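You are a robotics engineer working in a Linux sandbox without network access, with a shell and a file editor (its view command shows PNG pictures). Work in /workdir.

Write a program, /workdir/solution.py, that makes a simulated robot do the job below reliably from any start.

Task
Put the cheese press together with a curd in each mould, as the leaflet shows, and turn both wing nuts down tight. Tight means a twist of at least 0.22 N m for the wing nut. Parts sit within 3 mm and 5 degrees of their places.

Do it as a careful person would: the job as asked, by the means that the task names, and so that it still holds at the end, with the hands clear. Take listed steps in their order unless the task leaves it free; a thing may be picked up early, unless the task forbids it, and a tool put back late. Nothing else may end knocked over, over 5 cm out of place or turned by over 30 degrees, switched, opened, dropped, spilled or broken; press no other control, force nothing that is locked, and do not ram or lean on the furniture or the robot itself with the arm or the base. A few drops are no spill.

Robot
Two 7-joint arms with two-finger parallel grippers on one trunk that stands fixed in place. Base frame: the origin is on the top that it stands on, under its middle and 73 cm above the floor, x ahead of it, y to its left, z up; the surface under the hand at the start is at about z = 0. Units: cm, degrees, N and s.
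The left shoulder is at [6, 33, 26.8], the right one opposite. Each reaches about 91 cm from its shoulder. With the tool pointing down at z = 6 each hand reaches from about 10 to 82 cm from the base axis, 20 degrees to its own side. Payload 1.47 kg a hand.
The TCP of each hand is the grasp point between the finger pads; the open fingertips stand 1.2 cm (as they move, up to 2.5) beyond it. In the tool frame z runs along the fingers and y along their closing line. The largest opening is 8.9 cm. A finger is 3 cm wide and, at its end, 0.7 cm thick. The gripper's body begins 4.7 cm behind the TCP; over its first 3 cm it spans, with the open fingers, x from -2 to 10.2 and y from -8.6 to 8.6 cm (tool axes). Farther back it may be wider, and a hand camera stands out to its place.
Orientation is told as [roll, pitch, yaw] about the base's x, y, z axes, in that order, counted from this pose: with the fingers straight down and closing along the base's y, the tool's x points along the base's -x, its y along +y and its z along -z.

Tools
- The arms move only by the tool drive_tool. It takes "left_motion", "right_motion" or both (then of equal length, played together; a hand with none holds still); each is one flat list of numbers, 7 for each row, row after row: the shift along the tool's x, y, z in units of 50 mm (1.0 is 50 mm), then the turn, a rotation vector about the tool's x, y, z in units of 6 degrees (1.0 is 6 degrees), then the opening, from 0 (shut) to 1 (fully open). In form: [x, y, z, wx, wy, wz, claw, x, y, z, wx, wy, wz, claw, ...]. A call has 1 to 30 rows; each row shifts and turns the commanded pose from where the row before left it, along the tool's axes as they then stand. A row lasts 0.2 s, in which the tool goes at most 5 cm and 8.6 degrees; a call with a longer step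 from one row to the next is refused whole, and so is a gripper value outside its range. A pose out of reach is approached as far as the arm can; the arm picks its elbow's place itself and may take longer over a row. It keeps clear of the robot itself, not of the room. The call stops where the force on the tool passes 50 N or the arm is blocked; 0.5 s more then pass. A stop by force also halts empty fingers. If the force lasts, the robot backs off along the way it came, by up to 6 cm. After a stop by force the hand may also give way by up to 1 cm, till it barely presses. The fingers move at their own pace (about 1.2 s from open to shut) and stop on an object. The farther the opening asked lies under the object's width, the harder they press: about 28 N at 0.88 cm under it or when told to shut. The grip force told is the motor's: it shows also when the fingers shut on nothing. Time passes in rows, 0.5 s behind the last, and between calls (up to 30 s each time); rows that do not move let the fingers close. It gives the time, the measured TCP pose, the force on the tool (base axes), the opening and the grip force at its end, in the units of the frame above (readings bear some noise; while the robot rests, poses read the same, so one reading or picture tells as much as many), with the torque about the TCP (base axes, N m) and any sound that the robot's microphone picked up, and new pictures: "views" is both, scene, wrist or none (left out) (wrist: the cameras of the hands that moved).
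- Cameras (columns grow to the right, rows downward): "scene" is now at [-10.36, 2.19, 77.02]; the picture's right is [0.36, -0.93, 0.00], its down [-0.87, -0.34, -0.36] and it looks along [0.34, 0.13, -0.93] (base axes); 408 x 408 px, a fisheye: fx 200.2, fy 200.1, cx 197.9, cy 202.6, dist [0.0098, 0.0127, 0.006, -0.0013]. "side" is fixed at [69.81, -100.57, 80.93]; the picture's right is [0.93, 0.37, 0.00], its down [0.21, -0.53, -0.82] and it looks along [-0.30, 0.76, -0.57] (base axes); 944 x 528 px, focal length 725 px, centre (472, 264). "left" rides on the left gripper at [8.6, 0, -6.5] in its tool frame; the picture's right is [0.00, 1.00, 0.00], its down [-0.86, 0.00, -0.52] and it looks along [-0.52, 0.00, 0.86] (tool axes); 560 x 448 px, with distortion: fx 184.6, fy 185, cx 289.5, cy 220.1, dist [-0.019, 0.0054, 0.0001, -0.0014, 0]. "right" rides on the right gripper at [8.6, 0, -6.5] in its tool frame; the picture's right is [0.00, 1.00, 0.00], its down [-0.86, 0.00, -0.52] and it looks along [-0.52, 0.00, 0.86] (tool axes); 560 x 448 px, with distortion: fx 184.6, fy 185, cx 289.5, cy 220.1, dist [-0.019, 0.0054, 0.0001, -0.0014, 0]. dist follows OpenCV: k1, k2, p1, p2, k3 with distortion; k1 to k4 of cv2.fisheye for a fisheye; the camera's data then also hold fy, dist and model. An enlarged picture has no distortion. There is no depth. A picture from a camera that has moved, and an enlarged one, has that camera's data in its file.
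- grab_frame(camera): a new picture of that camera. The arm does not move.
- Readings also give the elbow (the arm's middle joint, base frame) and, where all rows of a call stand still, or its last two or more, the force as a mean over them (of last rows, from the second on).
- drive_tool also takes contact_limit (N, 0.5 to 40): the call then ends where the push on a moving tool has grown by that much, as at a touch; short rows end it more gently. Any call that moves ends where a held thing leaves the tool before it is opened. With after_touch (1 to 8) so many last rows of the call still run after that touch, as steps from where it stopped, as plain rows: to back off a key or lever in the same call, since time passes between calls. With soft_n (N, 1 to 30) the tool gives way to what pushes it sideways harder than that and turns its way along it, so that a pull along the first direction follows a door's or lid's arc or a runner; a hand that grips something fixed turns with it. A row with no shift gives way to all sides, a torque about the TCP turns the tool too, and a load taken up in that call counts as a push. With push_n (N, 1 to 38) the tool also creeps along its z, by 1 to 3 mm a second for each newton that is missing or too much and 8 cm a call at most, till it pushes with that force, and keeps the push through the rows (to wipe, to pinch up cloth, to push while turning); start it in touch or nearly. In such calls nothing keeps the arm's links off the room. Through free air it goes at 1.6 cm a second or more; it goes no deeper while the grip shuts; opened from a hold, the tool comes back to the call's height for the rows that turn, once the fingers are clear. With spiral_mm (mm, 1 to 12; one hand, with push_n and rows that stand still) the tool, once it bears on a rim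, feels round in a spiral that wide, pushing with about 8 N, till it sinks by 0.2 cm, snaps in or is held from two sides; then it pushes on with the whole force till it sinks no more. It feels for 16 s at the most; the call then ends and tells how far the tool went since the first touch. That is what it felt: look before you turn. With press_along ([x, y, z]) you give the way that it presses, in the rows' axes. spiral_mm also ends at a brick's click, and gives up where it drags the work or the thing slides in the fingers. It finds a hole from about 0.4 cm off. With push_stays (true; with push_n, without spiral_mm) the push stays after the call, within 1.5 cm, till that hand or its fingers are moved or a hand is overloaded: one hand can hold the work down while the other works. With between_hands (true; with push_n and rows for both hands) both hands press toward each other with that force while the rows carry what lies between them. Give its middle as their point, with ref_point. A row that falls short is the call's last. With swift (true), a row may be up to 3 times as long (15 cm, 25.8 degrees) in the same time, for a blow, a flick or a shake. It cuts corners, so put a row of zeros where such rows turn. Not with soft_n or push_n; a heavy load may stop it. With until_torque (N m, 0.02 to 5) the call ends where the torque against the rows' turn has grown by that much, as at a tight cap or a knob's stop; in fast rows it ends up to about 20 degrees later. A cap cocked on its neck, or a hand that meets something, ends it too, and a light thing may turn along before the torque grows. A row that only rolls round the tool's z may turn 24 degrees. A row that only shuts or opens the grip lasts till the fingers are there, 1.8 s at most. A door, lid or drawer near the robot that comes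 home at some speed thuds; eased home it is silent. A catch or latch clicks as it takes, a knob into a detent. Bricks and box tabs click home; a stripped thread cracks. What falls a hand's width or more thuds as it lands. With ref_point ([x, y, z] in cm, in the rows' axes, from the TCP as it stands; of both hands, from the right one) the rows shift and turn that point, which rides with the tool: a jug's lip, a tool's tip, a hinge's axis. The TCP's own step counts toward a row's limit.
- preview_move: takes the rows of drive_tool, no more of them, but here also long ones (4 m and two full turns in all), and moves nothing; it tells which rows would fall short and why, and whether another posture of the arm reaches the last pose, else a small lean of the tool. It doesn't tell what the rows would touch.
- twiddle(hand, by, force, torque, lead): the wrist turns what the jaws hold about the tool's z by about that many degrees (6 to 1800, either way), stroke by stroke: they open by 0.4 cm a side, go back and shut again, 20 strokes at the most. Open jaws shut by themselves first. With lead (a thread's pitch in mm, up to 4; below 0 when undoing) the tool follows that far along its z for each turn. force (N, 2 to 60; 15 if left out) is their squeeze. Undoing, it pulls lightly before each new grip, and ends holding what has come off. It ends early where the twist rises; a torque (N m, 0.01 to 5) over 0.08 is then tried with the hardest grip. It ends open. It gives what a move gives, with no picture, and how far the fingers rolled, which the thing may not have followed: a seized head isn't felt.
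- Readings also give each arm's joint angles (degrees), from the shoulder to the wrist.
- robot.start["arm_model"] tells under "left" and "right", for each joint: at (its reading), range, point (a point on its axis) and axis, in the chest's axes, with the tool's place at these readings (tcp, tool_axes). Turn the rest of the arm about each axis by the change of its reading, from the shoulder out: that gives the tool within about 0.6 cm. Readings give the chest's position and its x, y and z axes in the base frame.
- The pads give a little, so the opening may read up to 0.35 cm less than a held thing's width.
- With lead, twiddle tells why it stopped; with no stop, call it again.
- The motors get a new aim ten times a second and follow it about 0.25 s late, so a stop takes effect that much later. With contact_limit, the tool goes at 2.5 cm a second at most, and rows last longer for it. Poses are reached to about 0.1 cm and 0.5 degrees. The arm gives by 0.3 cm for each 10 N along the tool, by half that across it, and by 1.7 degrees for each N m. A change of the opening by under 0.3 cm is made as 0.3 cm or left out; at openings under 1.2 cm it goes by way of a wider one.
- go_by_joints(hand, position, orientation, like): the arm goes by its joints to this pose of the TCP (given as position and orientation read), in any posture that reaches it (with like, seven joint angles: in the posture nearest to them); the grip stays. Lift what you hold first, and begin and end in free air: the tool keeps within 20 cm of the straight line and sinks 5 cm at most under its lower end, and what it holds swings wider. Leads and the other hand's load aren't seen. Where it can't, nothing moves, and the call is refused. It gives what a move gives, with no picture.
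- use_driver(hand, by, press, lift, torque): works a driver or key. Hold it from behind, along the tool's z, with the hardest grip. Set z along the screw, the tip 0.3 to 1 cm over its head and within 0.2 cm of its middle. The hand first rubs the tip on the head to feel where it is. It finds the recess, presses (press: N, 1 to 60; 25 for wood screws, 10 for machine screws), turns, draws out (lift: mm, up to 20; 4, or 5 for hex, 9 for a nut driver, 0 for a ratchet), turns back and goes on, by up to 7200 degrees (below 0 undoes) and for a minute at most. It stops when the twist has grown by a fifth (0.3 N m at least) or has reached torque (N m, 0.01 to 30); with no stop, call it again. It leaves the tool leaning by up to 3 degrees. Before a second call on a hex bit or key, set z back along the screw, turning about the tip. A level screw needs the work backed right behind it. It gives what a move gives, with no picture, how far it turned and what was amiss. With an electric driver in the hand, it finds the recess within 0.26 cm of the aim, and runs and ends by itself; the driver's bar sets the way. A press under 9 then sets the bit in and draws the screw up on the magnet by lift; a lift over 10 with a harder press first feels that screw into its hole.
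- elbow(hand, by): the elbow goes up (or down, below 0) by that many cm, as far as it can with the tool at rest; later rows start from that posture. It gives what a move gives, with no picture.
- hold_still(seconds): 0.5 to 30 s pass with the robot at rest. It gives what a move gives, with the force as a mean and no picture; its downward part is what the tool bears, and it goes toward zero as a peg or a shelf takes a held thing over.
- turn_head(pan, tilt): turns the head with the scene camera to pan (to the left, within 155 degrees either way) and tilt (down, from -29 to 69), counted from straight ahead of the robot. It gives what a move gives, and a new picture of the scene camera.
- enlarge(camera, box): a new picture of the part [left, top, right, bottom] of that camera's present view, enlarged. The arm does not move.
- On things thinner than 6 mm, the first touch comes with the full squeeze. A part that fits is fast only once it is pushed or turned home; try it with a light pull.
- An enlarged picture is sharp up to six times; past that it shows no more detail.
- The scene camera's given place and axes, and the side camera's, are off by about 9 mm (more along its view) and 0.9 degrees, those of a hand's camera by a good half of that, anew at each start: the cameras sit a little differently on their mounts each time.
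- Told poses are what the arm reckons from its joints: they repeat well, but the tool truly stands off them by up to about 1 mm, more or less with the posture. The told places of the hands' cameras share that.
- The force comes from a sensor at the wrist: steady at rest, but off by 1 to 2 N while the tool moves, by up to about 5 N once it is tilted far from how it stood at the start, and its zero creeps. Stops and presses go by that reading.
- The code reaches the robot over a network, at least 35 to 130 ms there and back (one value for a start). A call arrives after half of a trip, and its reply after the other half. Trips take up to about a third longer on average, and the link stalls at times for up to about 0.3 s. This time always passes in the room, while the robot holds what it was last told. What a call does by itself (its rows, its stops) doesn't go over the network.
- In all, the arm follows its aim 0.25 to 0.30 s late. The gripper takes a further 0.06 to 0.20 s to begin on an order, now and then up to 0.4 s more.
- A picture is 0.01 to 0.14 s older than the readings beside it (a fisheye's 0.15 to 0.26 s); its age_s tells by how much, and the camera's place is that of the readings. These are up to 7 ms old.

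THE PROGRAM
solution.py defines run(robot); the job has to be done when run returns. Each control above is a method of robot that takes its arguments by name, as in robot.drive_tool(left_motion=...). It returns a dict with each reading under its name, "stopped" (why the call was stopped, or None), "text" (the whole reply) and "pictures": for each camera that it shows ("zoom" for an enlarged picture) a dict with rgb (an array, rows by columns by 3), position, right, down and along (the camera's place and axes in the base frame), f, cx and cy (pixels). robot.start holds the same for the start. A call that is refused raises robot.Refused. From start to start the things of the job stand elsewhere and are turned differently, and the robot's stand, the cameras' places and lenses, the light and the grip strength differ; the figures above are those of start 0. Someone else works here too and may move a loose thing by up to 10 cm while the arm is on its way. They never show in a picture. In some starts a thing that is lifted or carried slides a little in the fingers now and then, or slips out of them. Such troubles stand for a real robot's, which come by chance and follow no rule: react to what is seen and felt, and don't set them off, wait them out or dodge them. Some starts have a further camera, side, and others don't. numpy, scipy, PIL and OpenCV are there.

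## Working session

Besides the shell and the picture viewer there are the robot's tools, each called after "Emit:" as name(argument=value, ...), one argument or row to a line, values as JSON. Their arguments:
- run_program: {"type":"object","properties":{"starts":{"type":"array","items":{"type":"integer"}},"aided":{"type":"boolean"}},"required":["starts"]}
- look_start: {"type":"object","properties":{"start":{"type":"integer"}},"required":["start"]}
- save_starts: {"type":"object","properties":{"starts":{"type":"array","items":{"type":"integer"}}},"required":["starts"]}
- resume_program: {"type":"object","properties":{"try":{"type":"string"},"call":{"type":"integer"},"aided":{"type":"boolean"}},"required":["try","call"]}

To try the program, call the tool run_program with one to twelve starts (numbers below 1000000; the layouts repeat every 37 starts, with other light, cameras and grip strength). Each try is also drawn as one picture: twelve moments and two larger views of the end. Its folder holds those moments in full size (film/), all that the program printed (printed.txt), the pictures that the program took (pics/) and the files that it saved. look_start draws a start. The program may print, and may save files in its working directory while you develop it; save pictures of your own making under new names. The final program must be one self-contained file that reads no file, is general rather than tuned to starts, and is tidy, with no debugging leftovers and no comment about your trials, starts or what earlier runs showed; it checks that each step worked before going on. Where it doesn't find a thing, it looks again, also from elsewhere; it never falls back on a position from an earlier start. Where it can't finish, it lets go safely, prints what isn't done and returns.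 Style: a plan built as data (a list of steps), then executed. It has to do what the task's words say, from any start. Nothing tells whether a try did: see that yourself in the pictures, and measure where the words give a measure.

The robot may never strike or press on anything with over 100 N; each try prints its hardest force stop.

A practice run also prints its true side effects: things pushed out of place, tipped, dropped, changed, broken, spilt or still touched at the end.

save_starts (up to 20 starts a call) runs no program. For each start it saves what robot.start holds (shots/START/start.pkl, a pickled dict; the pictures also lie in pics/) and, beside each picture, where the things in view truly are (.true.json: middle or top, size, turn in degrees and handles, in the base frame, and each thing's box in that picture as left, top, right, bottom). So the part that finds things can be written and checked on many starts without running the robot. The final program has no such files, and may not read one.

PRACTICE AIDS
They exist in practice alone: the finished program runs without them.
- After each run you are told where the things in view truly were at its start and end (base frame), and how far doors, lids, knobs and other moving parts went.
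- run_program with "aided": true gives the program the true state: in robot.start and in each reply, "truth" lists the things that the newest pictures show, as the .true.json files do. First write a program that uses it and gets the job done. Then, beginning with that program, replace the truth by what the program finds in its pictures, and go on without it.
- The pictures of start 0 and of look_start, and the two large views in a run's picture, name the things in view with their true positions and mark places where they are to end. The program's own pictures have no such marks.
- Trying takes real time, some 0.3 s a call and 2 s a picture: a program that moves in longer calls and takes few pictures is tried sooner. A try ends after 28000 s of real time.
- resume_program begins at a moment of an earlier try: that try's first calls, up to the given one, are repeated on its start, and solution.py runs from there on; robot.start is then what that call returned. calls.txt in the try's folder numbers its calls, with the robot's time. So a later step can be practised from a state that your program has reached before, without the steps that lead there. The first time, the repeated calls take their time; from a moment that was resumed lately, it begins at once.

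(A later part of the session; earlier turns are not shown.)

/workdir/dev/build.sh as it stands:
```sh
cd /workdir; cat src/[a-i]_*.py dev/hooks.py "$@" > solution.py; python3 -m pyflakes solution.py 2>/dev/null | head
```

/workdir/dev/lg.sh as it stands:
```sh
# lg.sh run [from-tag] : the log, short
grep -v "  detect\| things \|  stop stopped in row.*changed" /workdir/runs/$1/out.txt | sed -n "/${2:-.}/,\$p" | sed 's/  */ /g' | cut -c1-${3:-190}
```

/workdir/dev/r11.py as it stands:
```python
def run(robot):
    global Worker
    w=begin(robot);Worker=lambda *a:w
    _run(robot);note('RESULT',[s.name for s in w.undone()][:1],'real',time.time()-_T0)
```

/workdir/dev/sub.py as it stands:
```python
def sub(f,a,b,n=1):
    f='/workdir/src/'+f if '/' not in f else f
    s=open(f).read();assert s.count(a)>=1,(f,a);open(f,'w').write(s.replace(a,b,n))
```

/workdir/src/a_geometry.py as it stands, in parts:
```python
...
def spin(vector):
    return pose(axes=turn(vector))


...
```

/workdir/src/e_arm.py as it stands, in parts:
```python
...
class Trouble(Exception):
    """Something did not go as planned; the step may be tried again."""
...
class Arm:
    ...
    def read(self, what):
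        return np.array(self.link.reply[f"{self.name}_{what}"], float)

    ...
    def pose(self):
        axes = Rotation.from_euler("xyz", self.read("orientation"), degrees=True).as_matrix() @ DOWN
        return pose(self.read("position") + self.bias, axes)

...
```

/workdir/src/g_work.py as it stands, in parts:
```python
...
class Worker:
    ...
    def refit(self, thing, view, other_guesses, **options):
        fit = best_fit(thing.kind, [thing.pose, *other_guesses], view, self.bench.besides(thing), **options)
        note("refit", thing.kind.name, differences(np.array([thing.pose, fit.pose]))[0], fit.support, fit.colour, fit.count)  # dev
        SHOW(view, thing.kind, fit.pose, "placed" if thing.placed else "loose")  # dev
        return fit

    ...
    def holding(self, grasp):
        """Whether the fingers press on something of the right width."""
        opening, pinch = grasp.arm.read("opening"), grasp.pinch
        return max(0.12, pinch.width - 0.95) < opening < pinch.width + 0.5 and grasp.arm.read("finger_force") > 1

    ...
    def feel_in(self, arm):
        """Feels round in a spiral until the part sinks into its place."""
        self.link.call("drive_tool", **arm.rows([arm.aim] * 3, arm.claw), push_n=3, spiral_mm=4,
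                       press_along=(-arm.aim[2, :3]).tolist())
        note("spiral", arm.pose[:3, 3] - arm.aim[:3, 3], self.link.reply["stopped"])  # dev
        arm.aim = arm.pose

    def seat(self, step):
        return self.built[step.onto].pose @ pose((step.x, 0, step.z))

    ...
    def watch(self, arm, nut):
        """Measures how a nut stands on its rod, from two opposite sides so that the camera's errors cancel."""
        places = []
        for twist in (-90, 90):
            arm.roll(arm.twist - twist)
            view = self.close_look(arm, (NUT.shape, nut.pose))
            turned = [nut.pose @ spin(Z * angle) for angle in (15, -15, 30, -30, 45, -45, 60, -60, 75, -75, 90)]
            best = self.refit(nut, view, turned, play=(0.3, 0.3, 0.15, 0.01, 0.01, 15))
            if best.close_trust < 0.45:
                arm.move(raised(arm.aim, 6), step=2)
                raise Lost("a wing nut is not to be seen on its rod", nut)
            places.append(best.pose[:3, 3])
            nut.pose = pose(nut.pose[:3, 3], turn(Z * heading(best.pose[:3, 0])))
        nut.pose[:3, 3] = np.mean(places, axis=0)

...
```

View /tmp/m.jpg

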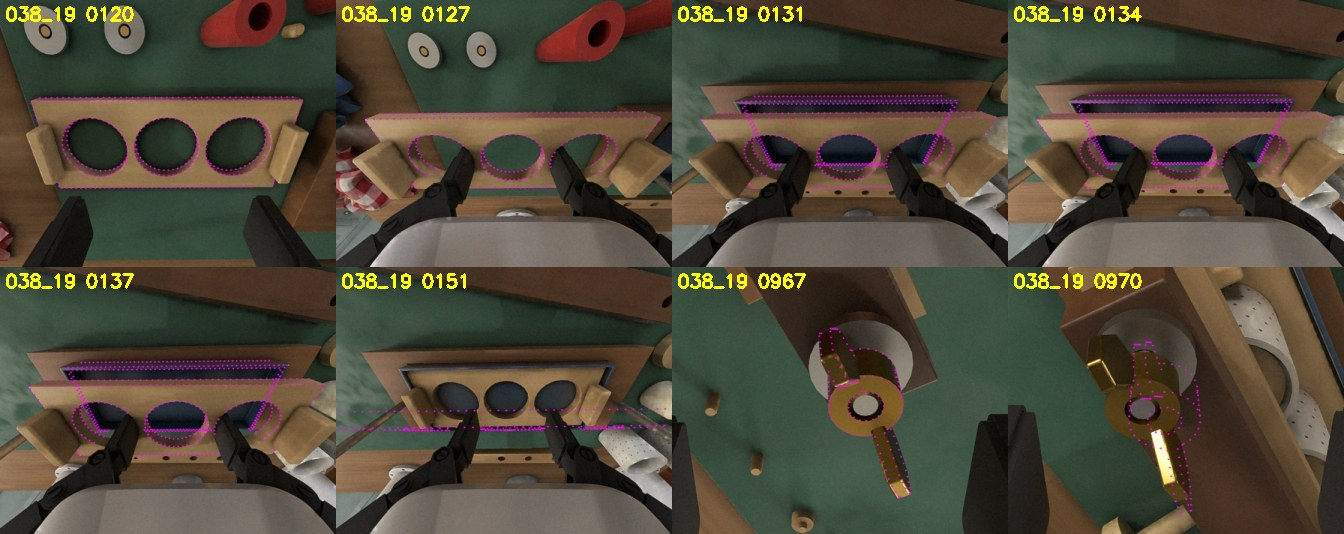

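```bash
cd /workdir; python3 - <<'E'
exec(open('dev/sub.py').read())
sub('g_work.py','''self.link.reply["stopped"])  # dev
        arm.aim = arm.pose
''','''self.link.reply["stopped"])  # dev
        arm.aim = arm.pose
        if not self.holding(self.held):
            raise Trouble(f"the {self.held.thing.kind.name} has slid out of the fingers")
''')
sub('g_work.py','''            turned = [nut.pose @ spin(Z * angle) for angle in (15, -15, 30, -30, 45, -45, 60, -60, 75, -75, 90)]
            best = self.refit(nut, view, turned, play=(0.3, 0.3, 0.15, 0.01, 0.01, 15))
''','''            guesses = [pose(place, nut.pose[:3, :3]) for place in places]
            guesses += [nut.pose @ spin(Z * angle) for angle in (15, -15, 30, -30, 45, -45, 60, -60, 75, -75, 90)]
            best = self.refit(nut, view, guesses, play=(0.3, 0.3, 0.15, 0.01, 0.01, 15))
''')
E
bash dev/build.sh dev/r11.py; cat dev/sm.sh
```

```text
# sm.sh RUNPREFIX : troubles, spirals and the end of each start
for d in /workdir/runs/$1_start*; do echo "--- $(basename $d) last: $(grep -a '===== [0-9s]' $d/out.txt | tail -n 1 | sed 's/  */ /g')"; grep -a "TROUBLE\|spiral \|Error\|real \|RESULT" $d/out.txt | sed 's/  */ /g; s/; the commanded.*//; s/stopped in row .* (.* hand): //; s/it sank and.*/sank/; s/TROUBLE/T/' | cut -c1-${2:-130} | uniq -f2; done
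```

Emit:
run_program(
  starts=[6,29,19,21,24,28,32,33,34,35,36,15],
  aided=true,
)

```text
start 6: the program ran to its end; ended at 1563 s after 1182 calls; force stops 0; side effects: none; picture: runs/042_start6/film.png
truly, at the start (base frame, cm): blue whey pan middle [26.0, 34.5, 2.0], turned -90.0 degrees; mould holder middle [38.8, 34.5, 2.7], turned -90.0 degrees; cheese mould middle [15.7, -19.3, 3.3], turned 53.0 degrees; curd round middle [33.2, -18.0, 3.1], turned -90.0 degrees; wooden plunger middle [41.5, -18.0, 4.6], turned -90.0 degrees; cheese mould middle [26.1, -23.5, 4.3], turned 97.0 degrees; curd round middle [33.2, -26.5, 3.1], turned -90.0 degrees; wooden plunger middle [41.5, -26.5, 4.6], turned -90.0 degrees; cheese mould middle [22.1, -35.1, 4.3], turned 103.0 degrees; curd round middle [31.7, -33.2, 3.1], turned 80.0 degrees; wooden plunger middle [39.9, -33.2, 4.6], turned -1.0 degrees; pale guide bar middle [19.5, 2.8, 1.5], turned -90.0 degrees; dark press bar middle [47.4, 6.7, 1.9], turned -88.0 degrees; red spacer middle [50.4, 30.2, 5.0], turned 139.0 degrees; thick washer middle [48.0, 43.0, 2.1], turned -90.0 degrees; red spacer middle [48.0, 25.5, 5.0], turned -90.0 degrees
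truly, at the end (base frame, cm): blue whey pan middle [35.6, 4.0, 4.1], turned -90.0 degrees; mould holder middle [35.5, 4.1, 5.2], turned -90.0 degrees; cheese mould middle [35.6, 10.8, 6.7], turned -48.0 degrees; curd round middle [35.6, 3.8, 6.0], turned -87.0 degrees; wooden plunger middle [35.6, 4.0, 11.7], turned -89.0 degrees; cheese mould middle [35.5, 4.0, 6.7], turned 98.0 degrees; curd round middle [35.5, 11.0, 6.0], turned -111.0 degrees; wooden plunger middle [35.5, -2.7, 11.7], turned -92.0 degrees; cheese mould middle [35.5, -2.6, 6.7], turned 172.0 degrees; curd round middle [35.5, -2.5, 6.0], turned 90.0 degrees; wooden plunger middle [35.6, 10.7, 11.7], turned -4.0 degrees; pale guide bar middle [35.4, 4.1, 12.3], turned -90.0 degrees; dark press bar middle [35.4, 4.0, 16.2], turned -90.0 degrees; red spacer middle [35.4, 18.3, 7.6], turned 140.0 degrees; thick washer middle [35.6, 18.2, 17.4], turned -92.0 degrees; red spacer middle [35.5, -10.2, 7.6], turned -90.0 degrees
At curd 3: the right hand did not get there: stopped in row 4 (right hand): the held thing left the tool; the commanded pose is now the measured one
At wing nut 1: the wing nut is no longer where it was
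The wing nuts took 0.86 and 1.20 N m.
The press is put together and both wing nuts are tight.

start 29: the program ran to its end; ended at 1640 s after 1178 calls; force stops 0; side effects: none; picture: runs/042_start29/film.png
truly, at the start (base frame, cm): blue whey pan middle [26.0, 34.5, 2.0], turned -90.0 degrees; mould holder middle [38.8, 34.5, 2.7], turned -90.0 degrees; cheese mould middle [24.5, -18.0, 4.3], turned -90.0 degrees; curd round middle [25.6, -29.6, 3.1], turned 20.0 degrees; wooden plunger middle [41.5, -18.0, 4.6], turned -90.0 degrees; cheese mould middle [16.5, -23.5, 3.3], turned -173.0 degrees; curd round middle [34.0, -26.0, 3.1], turned 120.0 degrees; wooden plunger middle [41.5, -26.5, 4.6], turned -90.0 degrees; cheese mould middle [31.1, -38.5, 4.3], turned 81.0 degrees; curd round middle [53.3, -37.5, 2.7], turned 3.0 degrees; wooden plunger middle [41.3, -38.5, 4.6], turned -153.0 degrees; pale guide bar middle [14.2, 5.6, 1.3], turned -69.0 degrees; dark press bar middle [47.5, 4.0, 1.9], turned -90.0 degrees; red spacer middle [50.0, 30.5, 5.0], turned 122.0 degrees; thick washer middle [48.0, 43.0, 2.1], turned -90.0 degrees; red spacer middle [45.6, 22.7, 5.0], turned -178.0 degrees
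truly, at the end (base frame, cm): blue whey pan middle [35.6, 4.0, 4.1], turned -90.0 degrees; mould holder middle [35.7, 4.2, 5.2], turned -90.0 degrees; cheese mould middle [35.5, -2.6, 6.7], turned -80.0 degrees; curd round middle [35.5, -2.4, 5.7], turned 31.0 degrees; wooden plunger middle [35.8, 10.8, 11.7], turned -85.0 degrees; cheese mould middle [35.8, 10.9, 6.7], turned 78.0 degrees; curd round middle [36.0, 4.1, 5.9], turned 117.0 degrees; wooden plunger middle [35.7, 4.2, 11.6], turned -93.0 degrees; cheese mould middle [35.8, 4.2, 6.7], turned 78.0 degrees; curd round middle [36.0, 10.7, 6.0], turned 50.0 degrees; wooden plunger middle [35.5, -2.6, 11.0], turned -150.0 degrees; pale guide bar middle [35.6, 4.1, 12.3], turned -90.0 degrees; dark press bar middle [35.5, 4.0, 16.2], turned -90.0 degrees; red spacer middle [35.6, -10.1, 7.6], turned 125.0 degrees; thick washer middle [35.6, -10.2, 17.3], turned -84.0 degrees; red spacer middle [35.6, 18.2, 7.6], turned 170.0 degrees
At wing nut 2: the wing nut is no longer where it was
At wing nut 2: the wing nut is no longer where it was
The wing nuts took 1.17 and 1.29 N m.
The press is put together and both wing nuts are tight.

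start 19: the program ran to its end; ended at 4566 s after 2981 calls; force stops 0; side effects: none; picture: runs/042_start19/film.png
truly, at the start (base frame, cm): blue whey pan middle [26.0, 34.5, 2.0], turned -90.0 degrees; mould holder middle [38.8, 34.5, 2.7], turned -90.0 degrees; cheese mould middle [24.5, -18.0, 4.3], turned -90.0 degrees; curd round middle [34.5, -20.2, 3.1], turned -171.0 degrees; wooden plunger middle [41.5, -18.0, 4.6], turned -90.0 degrees; cheese mould middle [24.5, -26.5, 4.3], turned -90.0 degrees; curd round middle [34.6, -28.3, 3.1], turned 14.0 degrees; wooden plunger middle [41.3, -28.9, 4.6], turned -179.0 degrees; cheese mould middle [25.4, -38.2, 4.3], turned -84.0 degrees; curd round middle [33.2, -35.0, 3.1], turned -90.0 degrees; wooden plunger middle [44.9, -37.7, 4.6], turned 109.0 degrees; pale guide bar middle [16.5, -0.7, 0.7], turned -91.0 degrees; dark press bar middle [48.3, 2.0, 1.9], turned -99.0 degrees; red spacer middle [48.0, 31.0, 5.0], turned -90.0 degrees; thick washer middle [48.0, 43.0, 2.1], turned -90.0 degrees; red spacer middle [50.0, 23.8, 5.0], turned 107.0 degrees
truly, at the end (base frame, cm): blue whey pan middle [35.0, 4.1, 4.1], turned -93.0 degrees; mould holder middle [34.9, 4.1, 5.2], turned -92.0 degrees; cheese mould middle [35.0, 4.1, 6.7], turned -100.0 degrees; curd round middle [35.1, 4.1, 6.0], turned -177.0 degrees; wooden plunger middle [34.9, 4.1, 11.7], turned -91.0 degrees; cheese mould middle [35.1, 10.7, 6.7], turned -100.0 degrees; curd round middle [35.2, 10.7, 6.0], turned 19.0 degrees; wooden plunger middle [34.4, -2.6, 11.7], turned 176.0 degrees; cheese mould middle [34.5, -2.6, 6.7], turned -78.0 degrees; curd round middle [34.5, -2.5, 6.0], turned -93.0 degrees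; wooden plunger middle [35.1, 10.8, 11.7], turned 105.0 degrees; pale guide bar middle [34.7, 4.0, 12.3], turned -93.0 degrees; dark press bar middle [34.7, 4.1, 16.2], turned -93.0 degrees; red spacer middle [35.6, 18.2, 7.6], turned -78.0 degrees; thick washer middle [35.5, 18.2, 17.3], turned -98.0 degrees; red spacer middle [34.1, -10.2, 7.6], turned 113.0 degrees
At the mould holder: the mould holder is no longer where it was
At the mould holder: the left hand did not get there: stopped in row 10 (left hand): the held thing left the tool; the commanded pose is now the measured one
At the guide bar: the fingers met something beside the guide bar
At washer 1: the left hand did not get there: stopped in row 3 (left hand): the held thing left the tool; the commanded pose is now the measured one
At washer 2: the fingers met something beside the washer
At washer 2: the fingers met something beside the washer
At wing nut 1: the right hand did not get there: stopped in row 12 (right hand): the held thing left the tool; the commanded pose is now the measured one
At wing nut 1: the wing nut is no longer where it was
At wing nut 2: wing nut 2 is not to be seen in its place
At wing nut 2: no wing nut is to be seen
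At wing nut 2: no wing nut is to be seen
At wing nut 2: no hand can take the wing nut
At wing nut 2: no hand can take the wing nut
At washer 1: the washer is no longer where it was
At washer 1: the washer is no longer where it was
At washer 1: the washer is no longer where it was
At washer 1: the washer is no longer where it was
Not done: washer 1, washer 2, wing nut 1, wing nut 2, running down wing nut 2, running down wing nut 1, tightening the wing nuts.

start 21: the program ran to its end; ended at 1727 s after 1215 calls; force stops 0; side effects: none; picture: runs/042_start21/film.png
truly, at the start (base frame, cm): blue whey pan middle [24.7, 42.5, 2.0], turned -100.0 degrees; mould holder middle [38.8, 39.5, 2.7], turned -90.0 degrees; cheese mould middle [23.6, -5.5, 4.3], turned -13.0 degrees; curd round middle [33.2, -13.0, 3.1], turned -90.0 degrees; wooden plunger middle [42.3, -14.2, 4.6], turned -51.0 degrees; cheese mould middle [21.2, -21.9, 4.3], turned -12.0 degrees; curd round middle [30.7, -22.8, 3.1], turned 68.0 degrees; wooden plunger middle [43.1, -24.5, 4.6], turned -135.0 degrees; cheese mould middle [20.9, -35.9, 3.9], turned -72.0 degrees; curd round middle [51.5, -33.6, 3.1], turned -32.0 degrees; wooden plunger middle [42.7, -33.3, 4.6], turned -34.0 degrees; pale guide bar middle [14.2, 6.2, 0.7], turned 99.0 degrees; dark press bar middle [47.5, 9.0, 1.9], turned -90.0 degrees; red spacer middle [50.5, 34.9, 5.0], turned -156.0 degrees; thick washer middle [48.0, 48.0, 2.1], turned -90.0 degrees; red spacer middle [48.9, 29.3, 5.0], turned 28.0 degrees
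truly, at the end (base frame, cm): blue whey pan middle [35.6, 8.9, 4.1], turned -90.0 degrees; mould holder middle [35.6, 9.1, 5.2], turned -90.0 degrees; cheese mould middle [35.6, 9.2, 6.7], turned -11.0 degrees; curd round middle [35.4, 9.4, 5.9], turned -100.0 degrees; wooden plunger middle [35.7, 15.8, 11.6], turned -59.0 degrees; cheese mould middle [35.6, 2.2, 6.7], turned -9.0 degrees; curd round middle [35.9, 15.8, 6.0], turned 68.0 degrees; wooden plunger middle [35.6, 9.1, 11.6], turned -135.0 degrees; cheese mould middle [35.7, 15.8, 6.7], turned -117.0 degrees; curd round middle [35.7, 2.1, 5.9], turned -35.0 degrees; wooden plunger middle [35.6, 2.3, 11.6], turned -41.0 degrees; pale guide bar middle [35.6, 8.9, 12.3], turned 90.0 degrees; dark press bar middle [35.7, 9.0, 16.1], turned -90.0 degrees; red spacer middle [35.6, 23.2, 7.6], turned -152.0 degrees; thick washer middle [35.6, 23.3, 17.3], turned -89.0 degrees; red spacer middle [35.6, -5.1, 7.6], turned 16.0 degrees
At curd 1: the fingers missed the curd
At wing nut 2: the wing nut is no longer where it was
The wing nuts took 0.83 and 0.98 N m.
The press is put together and both wing nuts are tight.

start 24: the program ran to its end; ended at 1715 s after 1309 calls; force stops 0; side effects: none; picture: runs/042_start24/film.png
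truly, at the start (base frame, cm): blue whey pan middle [26.0, 39.5, 2.0], turned -90.0 degrees; mould holder middle [38.8, 39.5, 2.7], turned -90.0 degrees; cheese mould middle [23.5, -9.8, 4.3], turned -14.0 degrees; curd round middle [33.2, -13.0, 3.1], turned -90.0 degrees; wooden plunger middle [41.5, -13.0, 4.6], turned -90.0 degrees; cheese mould middle [18.7, -23.7, 4.0], turned 74.0 degrees; curd round middle [33.2, -21.5, 3.1], turned -90.0 degrees; wooden plunger middle [41.1, -19.7, 4.6], turned -91.0 degrees; cheese mould middle [20.8, -32.8, 4.3], turned 137.0 degrees; curd round middle [33.6, -28.7, 3.1], turned -93.0 degrees; wooden plunger middle [42.2, -32.0, 4.6], turned -139.0 degrees; pale guide bar middle [15.0, 10.6, 0.7], turned -96.0 degrees; dark press bar middle [48.6, 4.6, 1.9], turned -88.0 degrees; red spacer middle [45.8, 37.6, 5.0], turned -8.0 degrees; thick washer middle [48.0, 48.0, 2.1], turned -90.0 degrees; red spacer middle [44.9, 24.1, 5.0], turned -31.0 degrees
truly, at the end (base frame, cm): blue whey pan middle [35.6, 9.2, 4.1], turned -90.0 degrees; mould holder middle [35.5, 9.0, 5.2], turned -90.0 degrees; cheese mould middle [35.6, 8.9, 6.7], turned -4.0 degrees; curd round middle [35.5, 8.9, 5.9], turned -93.0 degrees; wooden plunger middle [35.7, 15.8, 11.6], turned -95.0 degrees; cheese mould middle [35.6, 15.6, 6.7], turned -2.0 degrees; curd round middle [35.4, 2.6, 5.9], turned -88.0 degrees; wooden plunger middle [35.6, 9.0, 11.6], turned -91.0 degrees; cheese mould middle [35.5, 2.4, 6.7], turned -152.0 degrees; curd round middle [35.7, 15.6, 5.9], turned -93.0 degrees; wooden plunger middle [35.6, 2.4, 11.6], turned -142.0 degrees; pale guide bar middle [35.5, 9.0, 12.3], turned -90.0 degrees; dark press bar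 middle [35.6, 9.0, 16.1], turned -90.0 degrees; red spacer middle [35.6, -5.2, 7.6], turned 8.0 degrees; thick washer middle [35.5, -5.1, 17.2], turned -91.0 degrees; red spacer middle [35.4, 23.2, 7.6], turned -48.0 degrees
At the pan: the fingers met something beside the pan
At the pan: the fingers met something beside the pan
At the pan: no hand can take the pan
At wing nut 1: the wing nut is no longer where it was
The wing nuts took 1.31 and 1.28 N m.
The press is put together and both wing nuts are tight.

start 28: the program ran to its end; ended at 1835 s after 1401 calls; force stops 0; side effects: none; picture: runs/042_start28/film.png
truly, at the start (base frame, cm): blue whey pan middle [26.0, 34.5, 2.0], turned -90.0 degrees; mould holder middle [38.8, 34.5, 2.7], turned -90.0 degrees; cheese mould middle [14.3, -17.7, 3.3], turned 118.0 degrees; curd round middle [33.9, -19.9, 3.1], turned 11.0 degrees; wooden plunger middle [41.5, -18.0, 4.6], turned -90.0 degrees; cheese mould middle [24.5, -26.5, 4.3], turned -90.0 degrees; curd round middle [33.2, -26.5, 3.1], turned -90.0 degrees; wooden plunger middle [44.0, -26.5, 4.6], turned -173.0 degrees; cheese mould middle [23.6, -34.0, 4.3], turned 81.0 degrees; curd round middle [38.4, -38.8, 3.1], turned 116.0 degrees; wooden plunger middle [48.0, -40.8, 4.2], turned 79.0 degrees; pale guide bar middle [23.5, 4.0, 1.7], turned -90.0 degrees; dark press bar middle [47.5, 4.0, 1.9], turned -90.0 degrees; red spacer middle [48.0, 31.0, 5.0], turned -90.0 degrees; thick washer middle [48.0, 43.0, 2.1], turned -90.0 degrees; red spacer middle [50.0, 27.3, 5.0], turned -90.0 degrees
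truly, at the end (base frame, cm): blue whey pan middle [35.6, 4.0, 4.1], turned -90.0 degrees; mould holder middle [35.5, 4.0, 5.2], turned -90.0 degrees; cheese mould middle [35.5, 10.8, 6.7], turned 124.0 degrees; curd round middle [35.4, -2.5, 5.9], turned 18.0 degrees; wooden plunger middle [35.6, 4.0, 11.6], turned -93.0 degrees; cheese mould middle [35.5, 3.9, 6.7], turned -93.0 degrees; curd round middle [35.4, 11.0, 5.9], turned -88.0 degrees; wooden plunger middle [35.5, -2.6, 11.6], turned -176.0 degrees; cheese mould middle [35.6, -2.6, 6.7], turned 78.0 degrees; curd round middle [35.6, 3.6, 5.9], turned 117.0 degrees; wooden plunger middle [35.6, 10.7, 11.6], turned 78.0 degrees; pale guide bar middle [35.6, 4.1, 12.3], turned -90.0 degrees; dark press bar middle [35.6, 4.0, 16.1], turned -90.0 degrees; red spacer middle [35.5, 18.2, 7.6], turned -95.0 degrees; thick washer middle [35.5, -10.2, 17.2], turned -82.0 degrees; red spacer middle [35.5, -10.3, 7.6], turned -95.0 degrees
At wing nut 2: the wing nut is no longer where it was
At wing nut 2: the wing nut is no longer where it was
The wing nuts took 0.80 and 1.28 N m.
The press is put together and both wing nuts are tight.

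start 32: the program ran to its end; ended at 1697 s after 1275 calls; force stops 0; side effects: none; picture: runs/042_start32/film.png
truly, at the start (base frame, cm): blue whey pan middle [26.0, 34.5, 2.0], turned -90.0 degrees; mould holder middle [38.8, 34.5, 2.7], turned -90.0 degrees; cheese mould middle [15.6, -21.5, 3.3], turned 12.0 degrees; curd round middle [32.6, -19.6, 3.1], turned 153.0 degrees; wooden plunger middle [41.5, -18.0, 4.6], turned -90.0 degrees; cheese mould middle [24.5, -26.5, 4.3], turned -90.0 degrees; curd round middle [33.2, -26.5, 3.1], turned -90.0 degrees; wooden plunger middle [40.5, -29.3, 4.6], turned -41.0 degrees; cheese mould middle [21.8, -37.4, 4.3], turned -83.0 degrees; curd round middle [48.5, -30.7, 3.1], turned -158.0 degrees; wooden plunger middle [36.4, -38.7, 4.6], turned -102.0 degrees; pale guide bar middle [23.5, 4.0, 1.7], turned -90.0 degrees; dark press bar middle [47.5, 4.0, 1.9], turned -90.0 degrees; red spacer middle [48.0, 31.0, 5.0], turned -90.0 degrees; thick washer middle [48.0, 43.0, 2.1], turned -90.0 degrees; red spacer middle [48.0, 25.5, 5.0], turned -90.0 degrees
truly, at the end (base frame, cm): blue whey pan middle [35.6, 4.0, 4.1], turned -90.0 degrees; mould holder middle [35.6, 4.0, 5.2], turned -89.0 degrees; cheese mould middle [35.5, 10.8, 6.7], turned -98.0 degrees; curd round middle [35.8, 3.8, 5.9], turned 153.0 degrees; wooden plunger middle [35.6, 10.7, 11.6], turned -95.0 degrees; cheese mould middle [35.7, 3.9, 6.7], turned -84.0 degrees; curd round middle [35.7, -2.8, 5.9], turned -87.0 degrees; wooden plunger middle [35.6, 4.0, 11.6], turned -44.0 degrees; cheese mould middle [35.6, -2.8, 6.7], turned 0.0 degrees; curd round middle [35.4, 11.0, 5.9], turned -159.0 degrees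; wooden plunger middle [35.6, -2.8, 11.6], turned -106.0 degrees; pale guide bar middle [35.6, 3.9, 12.3], turned -90.0 degrees; dark press bar middle [35.6, 3.9, 16.1], turned -90.0 degrees; red spacer middle [35.5, 18.1, 7.6], turned -95.0 degrees; thick washer middle [35.5, -10.3, 17.2], turned -87.0 degrees; red spacer middle [35.4, -10.3, 7.6], turned -98.0 degrees
At the pan: the left hand did not get there: stopped in row 7 (left hand): the held thing left the tool; the commanded pose is now the measured one
At wing nut 1: the wing nut is no longer where it was
At wing nut 2: the wing nut is no longer where it was
The wing nuts took 0.82 and 1.30 N m.
The press is put together and both wing nuts are tight.

start 33: the program ran to its end; ended at 1619 s after 1185 calls; force stops 0; side effects: none; picture: runs/042_start33/film.png
truly, at the start (base frame, cm): blue whey pan middle [26.0, 34.5, 2.0], turned -90.0 degrees; mould holder middle [38.8, 34.5, 2.7], turned -90.0 degrees; cheese mould middle [14.1, -15.9, 3.3], turned 22.0 degrees; curd round middle [31.8, -17.0, 3.1], turned 113.0 degrees; wooden plunger middle [41.5, -18.0, 4.6], turned -90.0 degrees; cheese mould middle [24.5, -26.5, 4.3], turned -90.0 degrees; curd round middle [33.2, -26.5, 3.1], turned -90.0 degrees; wooden plunger middle [41.5, -26.5, 4.6], turned -90.0 degrees; cheese mould middle [21.3, -40.8, 3.9], turned 104.0 degrees; curd round middle [33.2, -35.0, 3.1], turned -90.0 degrees; wooden plunger middle [43.8, -34.8, 4.6], turned -16.0 degrees; pale guide bar middle [23.5, 4.0, 1.7], turned -90.0 degrees; dark press bar middle [47.5, 4.0, 1.9], turned -90.0 degrees; red spacer middle [46.5, 32.4, 5.0], turned 89.0 degrees; thick washer middle [48.0, 43.0, 2.1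], turned -90.0 degrees; red spacer middle [50.5, 25.8, 5.0], turned 33.0 degrees
truly, at the end (base frame, cm): blue whey pan middle [35.6, 4.0, 4.1], turned -90.0 degrees; mould holder middle [35.6, 4.1, 5.2], turned -90.0 degrees; cheese mould middle [35.6, 10.6, 6.7], turned 18.0 degrees; curd round middle [35.6, 10.4, 6.0], turned 139.0 degrees; wooden plunger middle [35.6, 10.8, 11.6], turned -97.0 degrees; cheese mould middle [35.7, 4.1, 6.7], turned -86.0 degrees; curd round middle [35.8, 4.1, 5.9], turned -89.0 degrees; wooden plunger middle [35.6, 4.1, 11.6], turned -90.0 degrees; cheese mould middle [35.6, -2.5, 6.7], turned 136.0 degrees; curd round middle [35.5, -2.4, 5.9], turned -93.0 degrees; wooden plunger middle [35.6, -2.6, 11.6], turned -14.0 degrees; pale guide bar middle [35.6, 4.1, 12.3], turned -90.0 degrees; dark press bar middle [35.6, 4.1, 16.1], turned -90.0 degrees; red spacer middle [35.6, -10.1, 7.6], turned 84.0 degrees; thick washer middle [35.6, 18.2, 17.3], turned -95.0 degrees; red spacer middle [35.5, 18.3, 7.6], turned 31.0 degrees
At wing nut 2: the wing nut is no longer where it was
The wing nuts took 1.34 and 1.29 N m.
The press is put together and both wing nuts are tight.

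start 34: the program ran to its end; ended at 660 s after 408 calls; force stops 3, the hardest at 75 N; side effects: none; picture: runs/042_start34/film.png
truly, at the start (base frame, cm): blue whey pan middle [26.0, 34.5, 2.0], turned -90.0 degrees; mould holder middle [38.8, 34.5, 2.7], turned -90.0 degrees; cheese mould middle [15.6, -9.0, 3.3], turned -17.0 degrees; curd round middle [34.2, -17.0, 3.1], turned 7.0 degrees; wooden plunger middle [42.7, -17.9, 4.6], turned 74.0 degrees; cheese mould middle [24.5, -26.5, 4.3], turned -90.0 degrees; curd round middle [33.2, -26.5, 3.1], turned -90.0 degrees; wooden plunger middle [41.5, -26.5, 4.6], turned -90.0 degrees; cheese mould middle [20.5, -37.5, 4.3], turned 109.0 degrees; curd round middle [33.2, -35.0, 3.1], turned -90.0 degrees; wooden plunger middle [40.3, -34.4, 4.6], turned 38.0 degrees; pale guide bar middle [23.5, 4.0, 1.7], turned -90.0 degrees; dark press bar middle [47.5, 4.0, 1.9], turned -90.0 degrees; red spacer middle [48.0, 31.0, 5.0], turned -90.0 degrees; thick washer middle [48.0, 43.0, 2.1], turned -90.0 degrees; red spacer middle [48.0, 25.5, 5.0], turned -90.0 degrees
truly, at the end (base frame, cm): blue whey pan middle [23.7, -2.6, 3.6], turned -77.0 degrees; mould holder middle [38.5, 38.2, 2.7], turned -97.0 degrees; cheese mould middle [15.6, -9.0, 3.3], turned -17.0 degrees; curd round middle [34.2, -17.0, 3.1], turned 7.0 degrees; wooden plunger middle [42.7, -17.9, 4.6], turned 74.0 degrees; cheese mould middle [24.5, -26.5, 4.2], turned -90.0 degrees; curd round middle [33.2, -26.5, 3.1], turned -90.0 degrees; wooden plunger middle [41.5, -26.5, 4.6], turned -90.0 degrees; cheese mould middle [20.5, -37.5, 4.2], turned 109.0 degrees; curd round middle [33.2, -35.0, 3.1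], turned -90.0 degrees; wooden plunger middle [40.3, -34.4, 4.6], turned 38.0 degrees; pale guide bar middle [20.9, 3.3, 1.7], turned -59.0 degrees; dark press bar middle [48.8, 4.1, 1.9], turned -86.0 degrees; red spacer middle [48.0, 31.0, 5.0], turned -90.0 degrees; thick washer middle [48.0, 43.0, 2.0], turned -90.0 degrees; red spacer middle [48.0, 25.5, 5.0], turned -90.0 degrees
At the pan: the left hand did not get there: stopped in row 4 (left hand): the force on the tool passed its limit at 50 N (the readings are from after the stop); the commanded pose is now the measured one
At the pan: the fingers met something beside the pan
At the pan: the pan has shifted
At the pan: the pan has shifted
At the pan: the pan has shifted
At the pan: the pan has shifted
At the pan: the left hand did not get there: stopped in row 3 (left hand): the held thing left the tool; the commanded pose is now the measured one
At the pan: the pan has shifted
At the pan: the left hand did not get there: stopped in row 3 (left hand): the held thing left the tool; the commanded pose is now the measured one
At the pan: no hand can take the pan
At the pan: the pan is not as it should be between the fingers
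At the pan: the right hand did not get there: stopped in row 9 (right hand): the force on the tool passed its limit at 75 N (the readings are from after the stop); the commanded pose is now the measured one
At the pan: the right hand did not get there: stopped in row 9 (right hand): the force on the tool passed its limit at 67 N (the readings are from after the stop); the commanded pose is now the measured one
Not done: the pan, the mould holder, mould 1, mould 2, mould 3, curd 1, curd 2, curd 3, plunger 1, plunger 2, plunger 3, spacer 1, spacer 2, the guide bar, the press bar, washer 1, washer 2, wing nut 1, wing nut 2, running down wing nut 2, running down wing nut 1, tightening the wing nuts.

start 35: the program ran to its end; ended at 1674 s after 1248 calls; force stops 0; side effects: none; picture: runs/042_start35/film.png
truly, at the start (base frame, cm): blue whey pan middle [26.0, 24.5, 2.0], turned -90.0 degrees; mould holder middle [38.8, 24.5, 2.7], turned -90.0 degrees; cheese mould middle [15.1, -17.1, 3.3], turned -106.0 degrees; curd round middle [33.2, -28.0, 3.1], turned -90.0 degrees; wooden plunger middle [41.5, -28.0, 4.6], turned -90.0 degrees; cheese mould middle [24.5, -36.5, 4.3], turned -90.0 degrees; curd round middle [32.3, -38.3, 3.1], turned 166.0 degrees; wooden plunger middle [41.5, -36.5, 4.6], turned -90.0 degrees; cheese mould middle [29.1, -48.6, 4.3], turned -116.0 degrees; curd round middle [42.4, -43.5, 3.1], turned 26.0 degrees; wooden plunger middle [51.6, -45.8, 4.6], turned 76.0 degrees; pale guide bar middle [13.6, 3.9, 0.7], turned -95.0 degrees; dark press bar middle [47.5, -6.0, 1.9], turned -90.0 degrees; red spacer middle [48.0, 21.0, 5.0], turned -90.0 degrees; thick washer middle [48.0, 33.0, 2.1], turned -90.0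 degrees; red spacer middle [48.0, 15.5, 5.0], turned -90.0 degrees
truly, at the end (base frame, cm): blue whey pan middle [35.6, -6.1, 4.1], turned 90.0 degrees; mould holder middle [35.6, -6.1, 5.2], turned -90.0 degrees; cheese mould middle [35.8, 0.5, 6.7], turned 124.0 degrees; curd round middle [35.9, 0.3, 5.9], turned -83.0 degrees; wooden plunger middle [35.6, -6.0, 11.6], turned -90.0 degrees; cheese mould middle [35.5, -12.7, 6.7], turned -69.0 degrees; curd round middle [35.7, -6.3, 5.9], turned 162.0 degrees; wooden plunger middle [35.6, -12.7, 11.6], turned -94.0 degrees; cheese mould middle [35.6, -6.1, 6.7], turned -114.0 degrees; curd round middle [35.5, -12.6, 5.9], turned 20.0 degrees; wooden plunger middle [35.7, 0.5, 11.6], turned 79.0 degrees; pale guide bar middle [35.6, -6.0, 12.3], turned -90.0 degrees; dark press bar middle [35.6, -6.1, 16.1], turned -90.0 degrees; red spacer middle [35.6, 8.1, 7.6], turned -92.0 degrees; thick washer middle [35.6, 8.2, 17.3], turned -83.0 degrees; red spacer middle [35.4, -20.3, 7.6], turned -84.0 degrees
At mould 3: the fingers missed the mould
At wing nut 1: the wing nut is no longer where it was
At wing nut 2: the wing nut is no longer where it was
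The wing nuts took 1.35 and 0.75 N m.
The press is put together and both wing nuts are tight.

start 36: the program ran to its end; ended at 1686 s after 1249 calls; force stops 0; side effects: none; picture: runs/042_start36/film.png
truly, at the start (base frame, cm): blue whey pan middle [26.0, 39.5, 2.0], turned -90.0 degrees; mould holder middle [38.8, 39.5, 2.7], turned -90.0 degrees; cheese mould middle [24.5, -13.0, 4.3], turned -90.0 degrees; curd round middle [33.2, -13.0, 3.1], turned -90.0 degrees; wooden plunger middle [41.5, -13.0, 4.6], turned -90.0 degrees; cheese mould middle [13.8, -19.4, 3.3], turned 55.0 degrees; curd round middle [34.0, -19.9, 3.1], turned 121.0 degrees; wooden plunger middle [41.5, -21.5, 4.6], turned -90.0 degrees; cheese mould middle [21.3, -31.5, 4.3], turned -114.0 degrees; curd round middle [51.0, -33.6, 3.1], turned 155.0 degrees; wooden plunger middle [34.1, -28.1, 4.6], turned 77.0 degrees; pale guide bar middle [15.8, 3.1, 0.7], turned 94.0 degrees; dark press bar middle [47.5, 9.0, 1.9], turned -90.0 degrees; red spacer middle [48.0, 36.0, 5.0], turned -90.0 degrees; thick washer middle [48.0, 48.0, 2.1], turned -90.0 degrees; red spacer middle [49.7, 31.4, 5.0], turned -68.0 degrees
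truly, at the end (base frame, cm): blue whey pan middle [35.6, 9.1, 4.1], turned -90.0 degrees; mould holder middle [35.6, 9.2, 5.2], turned -89.0 degrees; cheese mould middle [35.6, 9.0, 6.7], turned -92.0 degrees; curd round middle [35.7, 8.8, 5.9], turned -87.0 degrees; wooden plunger middle [35.7, 15.8, 11.6], turned -97.0 degrees; cheese mould middle [35.7, 15.8, 6.7], turned -42.0 degrees; curd round middle [35.7, 15.8, 5.9], turned 119.0 degrees; wooden plunger middle [35.6, 2.4, 11.6], turned -88.0 degrees; cheese mould middle [35.8, 2.4, 6.7], turned -32.0 degrees; curd round middle [35.9, 2.2, 5.9], turned 150.0 degrees; wooden plunger middle [35.6, 9.0, 11.6], turned 78.0 degrees; pale guide bar middle [35.6, 9.0, 12.3], turned 90.0 degrees; dark press bar middle [35.6, 9.0, 16.1], turned -90.0 degrees; red spacer middle [35.5, 23.2, 7.6], turned -90.0 degrees; thick washer middle [35.5, -5.1, 17.2], turned -84.0 degrees; red spacer middle [35.4, -5.2, 7.6], turned -55.0 degrees
At curd 1: the right hand did not get there: stopped in row 3 (right hand): the held thing left the tool; the commanded pose is now the measured one
At curd 3: the curd is no longer where it was
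At curd 3: the curd is no longer where it was
At wing nut 2: the wing nut is no longer where it was
The wing nuts took 0.79 and 1.27 N m.
The press is put together and both wing nuts are tight.

start 15: the program ran to its end; ended at 1841 s after 1346 calls; force stops 0; side effects: none; picture: runs/042_start15/film.png
truly, at the start (base frame, cm): blue whey pan middle [21.0, 39.5, 2.0], turned -90.0 degrees; mould holder middle [33.8, 39.5, 2.7], turned -90.0 degrees; cheese mould middle [16.6, -13.0, 4.3], turned 154.0 degrees; curd round middle [28.2, -13.0, 3.1], turned -90.0 degrees; wooden plunger middle [36.5, -13.0, 4.6], turned -90.0 degrees; cheese mould middle [9.7, -22.6, 3.3], turned 146.0 degrees; curd round middle [29.1, -23.1, 3.1], turned 139.0 degrees; wooden plunger middle [36.5, -21.5, 4.6], turned -90.0 degrees; cheese mould middle [20.6, -27.5, 4.3], turned -21.0 degrees; curd round middle [46.2, -19.6, 3.1], turned 45.0 degrees; wooden plunger middle [36.5, -30.0, 4.6], turned -90.0 degrees; pale guide bar middle [12.6, 9.3, 1.4], turned -75.0 degrees; dark press bar middle [42.5, 9.0, 1.9], turned -90.0 degrees; red spacer middle [41.4, 37.0, 5.0], turned -90.0 degrees; thick washer middle [43.0, 48.0, 2.1], turned -90.0 degrees; red spacer middle [44.0, 29.0, 5.0], turned 17.0 degrees
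truly, at the end (base frame, cm): blue whey pan middle [30.6, 8.9, 4.1], turned -90.0 degrees; mould holder middle [30.7, 9.0, 5.2], turned -90.0 degrees; cheese mould middle [30.8, 9.0, 6.7], turned 158.0 degrees; curd round middle [30.8, 2.4, 5.9], turned -90.0 degrees; wooden plunger middle [30.7, 2.4, 11.6], turned -88.0 degrees; cheese mould middle [30.8, 15.8, 6.7], turned 44.0 degrees; curd round middle [31.0, 8.8, 5.9], turned 140.0 degrees; wooden plunger middle [30.8, 15.8, 11.6], turned -94.0 degrees; cheese mould middle [30.8, 2.4, 6.7], turned 30.0 degrees; curd round middle [31.1, 15.8, 5.9], turned 45.0 degrees; wooden plunger middle [30.7, 9.0, 11.6], turned -92.0 degrees; pale guide bar middle [30.7, 9.0, 12.3], turned -90.0 degrees; dark press bar middle [30.7, 9.1, 16.1], turned -90.0 degrees; red spacer middle [30.7, 23.2, 7.6], turned -78.0 degrees; thick washer middle [30.6, -5.3, 17.2], turned -128.0 degrees; red spacer middle [30.6, -5.1, 7.6], turned 22.0 degrees
At the pan: the pan does not sit in its place
At the guide bar: the fingers met something beside the guide bar
At wing nut 2: the wing nut is no longer where it was
The wing nuts took 1.01 and 1.24 N m.
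The press is put together and both wing nuts are tight.
```

```bash
cd /workdir; bash dev/lg.sh 042_start34 | grep -v "recheck\|  seat\| seat " | cut -c1-165 | head -90
```

```text
 109.0 #84 level left [35.62 -0.81 1.3 ] [0.38 0.55 0.39]
 109.0 #84 level right [35.49 -0.63 0.96] [ 0.5 -0.05 0. ]
 109.0 #84 base [ 0.01 0.03 -0.02 0. -0. 0.1 ] 0.65 2104
 109.0 #84 ===== 00
 143.6 #88 grasp left pan 1.09 [25.32 3.07 4.1 0. -0. 86.48] [ 41.69 -53.77 6.2 0. 0. -36.22] [ 0. -4.85 3.1 ] 2.10 0.00
 150.5 #92 refit base [ 0.06 -0.04 0.13 -0. 0. 0.06] 0.62 0.93 249
 159.7 #97 refit pan [-0.16 0.09 0.13 -0. 0. 0.62] 0.85 1.00 201
 166.9 #100 gripped False 0.28 25.4 [0.1 0.1 0.3] [-0.03 -0.07 0.01]
 170.7 #104 hold [-0. 0.11 0.02 0.14 -0.25 -0.23] 0.66 0.99 89 0.28 25.5
 178.4 #107 stop stopped in row 4 (left hand): the force on the tool passed its limit a
 180.0 #107 TROUBLE the left hand did not get there: stopped in row 4 (left hand): the force on the tool passed its limit at 50 N (the readings are from after the st
 180.0 #107 ===== t107
 191.3 #113 hold [ 0.01 0.14 -0.01 -3.53 3.96 -0.04] 0.62 1.00 82 0.28 25.2
 194.8 #115 lower True 1.86 [0.2 0.3 3.6] [-0.02 0.15 0. ]
 199.2 #119 grasp left pan 2.03 [26.14 -6.62 4.1 0. -0. 96.46] [ 41.67 -53.68 6.2 0. 0. -36.26] [ 0. -4.85 3.1 ] 2.10 0.00
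 207.1 #123 refit base [ 0.01 -0. -0. 0. -0. -0.13] 0.08 0.77 250
 216.3 #128 refit pan [ 0.2 -0.06 0.02 -0. -0. -0.1 ] 0.52 1.00 197
 223.6 #131 TROUBLE the fingers met something beside the pan 
 223.6 #131 ===== t131
 247.0 #148 base [ 0.15 0.41 -0.01 0. -0. -2.47] 0.13 1280
 247.0 #149 grasp left pan 1.20 [ 17.11 -10.21 6.35 -7.2 10.03 -79.87] [ 41.67 -53.68 6.2 0. 0. -36.26] [ 0. -4.85 3.1 ] 2.10 0.00
 261.7 #153 refit base [ 0.02 0.04 -0.01 0. 0. -0.03] 0.08 0.76 251
 267.3 #157 refit pan [ 0.7 -0. 0.04 -13.37 0.02 0.71] 0.73 1.00 190
 267.3 #157 TROUBLE the pan has shifted 
 267.3 #157 ===== t157
 269.7 #159 grasp left pan 0.92 [25.83 -5.01 6.08 -7.07 -3.37 96.48] [ 41.67 -53.68 6.2 0. 0. -36.26] [ 0. -4.85 3.1 ] 2.10 0.00
 275.0 #163 refit base [ 0.02 -0.01 -0. 0. 0. -0.02] 0.09 0.76 251
 283.2 #167 refit pan [-0.73 -0.12 0.08 16.72 0.27 0.92] 0.75 1.00 182
 283.2 #167 TROUBLE the pan has shifted 
 283.2 #167 ===== t167
 285.5 #169 grasp left pan 1.11 [ 17.49 -10.25 7.03 -7.72 13.38 -78.41] [ 41.67 -53.68 6.2 0. 0. -36.26] [ 0. -4.85 3.1 ] 2.10 0.00
 293.4 #173 refit base [-0.01 0.01 -0.01 0. -0. -0.14] 0.08 0.76 250
 298.9 #177 refit pan [ 0.18 0.24 -0.03 -7.4 -1.65 -0.26] 0.76 1.00 195
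 298.9 #177 TROUBLE the pan has shifted 
 298.9 #177 ===== t177
 301.4 #179 grasp left pan 1.51 [ 16.75 -10.63 6.3 -5.91 6.01 -78.01] [ 41.67 -53.68 6.2 0. 0. -36.26] [ 0. -4.85 3.1 ] 2.10 0.00
 306.7 #183 refit base [-0.06 -0.04 -0.01 0. 0. -0.11] 0.09 0.76 251
 312.2 #187 refit pan [ 0.6 -0.02 0.02 -1.38 1.6 -0.77] 0.64 1.00 188
 312.2 #187 TROUBLE the pan has shifted 
 312.2 #187 ===== t187
 314.6 #189 grasp left pan 1.71 [ 16.55 -8.18 6.38 -7.49 4.59 -81.08] [ 41.67 -53.68 6.2 0. 0. -36.26] [ 0. -4.85 3.1 ] 2.10 0.00
 319.9 #193 refit base [-0.03 -0.04 -0.01 0. -0. -0.11] 0.10 0.77 251
 325.5 #197 refit pan [-0.23 0.05 0.02 3.28 -0.07 0.02] 0.83 1.00 204
 332.1 #200 gripped False 0.28 25.1 [-0.1 0.5 0.2] [-0.04 0.06 0.01]
 332.1 #201 stop stopped in row 3 (left hand): the held thing left the tool; the comman
 333.6 #201 TROUBLE the left hand did not get there: stopped in row 3 (left hand): the held thing left the tool; the commanded pose is now the measured one 
 333.6 #201 ===== t201
 354.8 #219 base [ 0.15 0.11 -0.02 -0. -0. -0.02] 0.12 1176
 354.8 #220 grasp left pan 1.23 [ 16.92 -10.65 6.35 -7.25 10.46 -79.9 ] [ 41.67 -53.68 6.2 0. 0. -36.26] [ 0. -4.85 3.1 ] 2.10 0.00
 368.5 #224 refit base [ 0.08 0.01 -0. 0. -0. -0.03] 0.09 0.76 250
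 374.1 #228 refit pan [0.01 0.04 0.03 8.08 2.77 2.26] 0.66 1.00 197
 374.1 #228 TROUBLE the pan has shifted 
 374.1 #228 ===== t228
 376.5 #230 grasp left pan 1.95 [ 16.55 -12.37 5.79 -4.39 2.41 -75.66] [ 41.67 -53.68 6.2 0. 0. -36.26] [ 0. -4.85 3.1 ] 2.10 0.00
 381.8 #234 refit base [ 0.02 -0.01 -0.01 0. -0. -0.06] 0.09 0.77 251
 387.1 #238 refit pan [-0.06 -0.03 0.06 -0.09 -2.33 -1.31] 0.74 1.00 196
 394.7 #241 gripped False 0.32 25.3 [-0.1 1.5 7.9] [-0.15 -0.2 0.13]
 395.9 #243 stop stopped in row 3 (left hand): the held thing left the tool; the comman
 397.4 #243 TROUBLE the left hand did not get there: stopped in row 3 (left hand): the held thing left the tool; the commanded pose is now the measured one 
 397.4 #243 ===== t243
 418.5 #261 base [ 0.01 0.16 -0.01 -0. -0. -0.21] 0.12 1306
 446.6 #278 base [-0.19 0.2 0.01 -0. -0. 0.73] 0.12 1212
 446.6 #278 TROUBLE no hand can take the pan 
 446.6 #278 ===== t278
 476.1 #296 base [-0.16 0.27 0.01 -0. -0. 0.48] 0.12 977
 476.1 #296 ===== r296
 476.1 #297 grasp left pan 1.40 [ 16.71 -14.66 6.89 -6.76 8.86 -71.79] [ 41.67 -53.68 6.2 0. 0. -36.26] [ 0. -4.85 3.1 ] 2.10 0.00
 488.1 #301 refit base [ 0.01 -0.03 0.01 -0. 0. -0.09] 0.10 0.77 251
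 493.6 #305 refit pan [ 0.29 0.19 0.11 -0.06 0.59 0.07] 0.89 1.00 197
 500.4 #308 gripped False 0.28 25.5 [-0.6 0. 0.1] [-0.01 -0.05 0.01]
 504.0 #312 hold [-0.03 0.01 0.05 -0.89 -0.06 0.26] 0.75 0.97 89 0.28 25.6
 511.1 #316 hold [ 0.01 0.03 0.01 -6.93 0.55 -0.41] 0.22 0.95 120 0.76 27.6
 511.1 #316 TROUBLE the pan is not as it should be between the fingers 
 511.1 #316 ===== t316
 513.8 #319 stop stopped in row 5 (left hand): the held thing left the tool; the comman
 550.6 #340 base [-0.08 -0.03 0.03 0. 0. 2.79] 0.14 1372
 583.0 #357 base [-0.17 0.07 0.02 -0. 0. 2.61] 0.16 1271
 583.0 #357 ===== r357
 583.0 #358 grasp right pan 2.09 [38.25 54.3 6.53 5.78 -9.08 47.85] [47.27 43.34 6.2 0. 0. 46.73] [ 0. -4.85 3.1 ] 2.10 0.00
 594.5 #362 refit base [-0.09 -0.29 0.01 -0. 0. 0.3 ] 0.19 0.81 227
 597.8 #366 refit pan [-0.08 0.31 0.01 -1.54 -0.49 1.12] 0.90 1.00 197
 604.6 #369 gripped False 0.28 25.2 [ 0. -0.3 1.9] [-0.29 0.02 0.02]
 608.2 #373 hold [ 0.1 0.01 0.11 -1.98 -0.16 0.02] 0.90 0.99 97 0.28 25.7
 608.2 #375 stop stopped in row 9 (right hand): the force on the tool passed its limit 
 611.1 #375 TROUBLE the right hand did not get there: stopped in row 9 (right hand): the force on the tool passed its limit at 75 N (the readings are from after the 
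 611.1 #375 ===== t375
 624.0 #383 grasp right pan 1.63 [ 37.98 55.04 6.79 6.88 -10.17 48.18] [47.27 43.34 6.2 0. 0. 46.73] [ 0. -4.85 3.1 ] 2.10 0.00
 627.1 #387 refit base [-0.11 0.19 -0.01 -0. 0. -0.39] 0.21 0.81 222
 630.3 #391 refit pan [ 0.18 0.09 -0.09 0.87 -0.51 -0.12] 0.88 1.00 194
 637.2 #394 gripped False 0.32 25.5 [ 0. -0.7 -0.2] [0.05 0.1 0.03]
```

```bash
cd /workdir; python3 dev/bias.py 042 | grep -v "^("; grep -h "centre" runs/042_*/out.txt | awk '{print}' | sed 's/.*centre//' | tr -d '[]' | awk '{x+=$1;y+=$2;xx+=$1*$1;yy+=$2*$2;n++}END{print n,x/n,y/n,sqrt(xx/n),sqrt(yy/n)}'
```

```text
042_start21 [ 0.1  0.1  0.   0.1  0.  -0.1]
042_start35 [ 0.05  0.05  0.05  0.05  0.25 -0.15]
042_start6 [ 0.1 -0.1  0.   0.   0.1 -0. ]
042_start29 [ 0.3   0.05  0.4   0.15 -0.1  -0.05]
042_start33 [-0.05 -0.05 -0.05 -0.05 -0.05 -0.05]
042_start32 [ 0.05 -0.    0.15  0.    0.15  0.  ]
042_start28 [0.   0.05 0.   0.05 0.   0.05]
042_start15 [ 0.05  0.05  0.05  0.05  0.05 -0.05]
042_start36 [0.3  0.25 0.1  0.05 0.   0.05]
042_start24 [ 0.1 -0.   0.1 -0.1  0.1  0.1]
042_start19 [ 0.1  0.1  0.  -0.1  0.   0.2]
pan [0.08 0.  ] [0.07 0.09]
holder [0.04 0.04] [0.08 0.06]
cheese mould [0.08 0.03] [0.1  0.11]
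plunger [0.07 0.02] [0.11 0.09]
77 -0.128961 -0.025974 0.183399 0.144096
```

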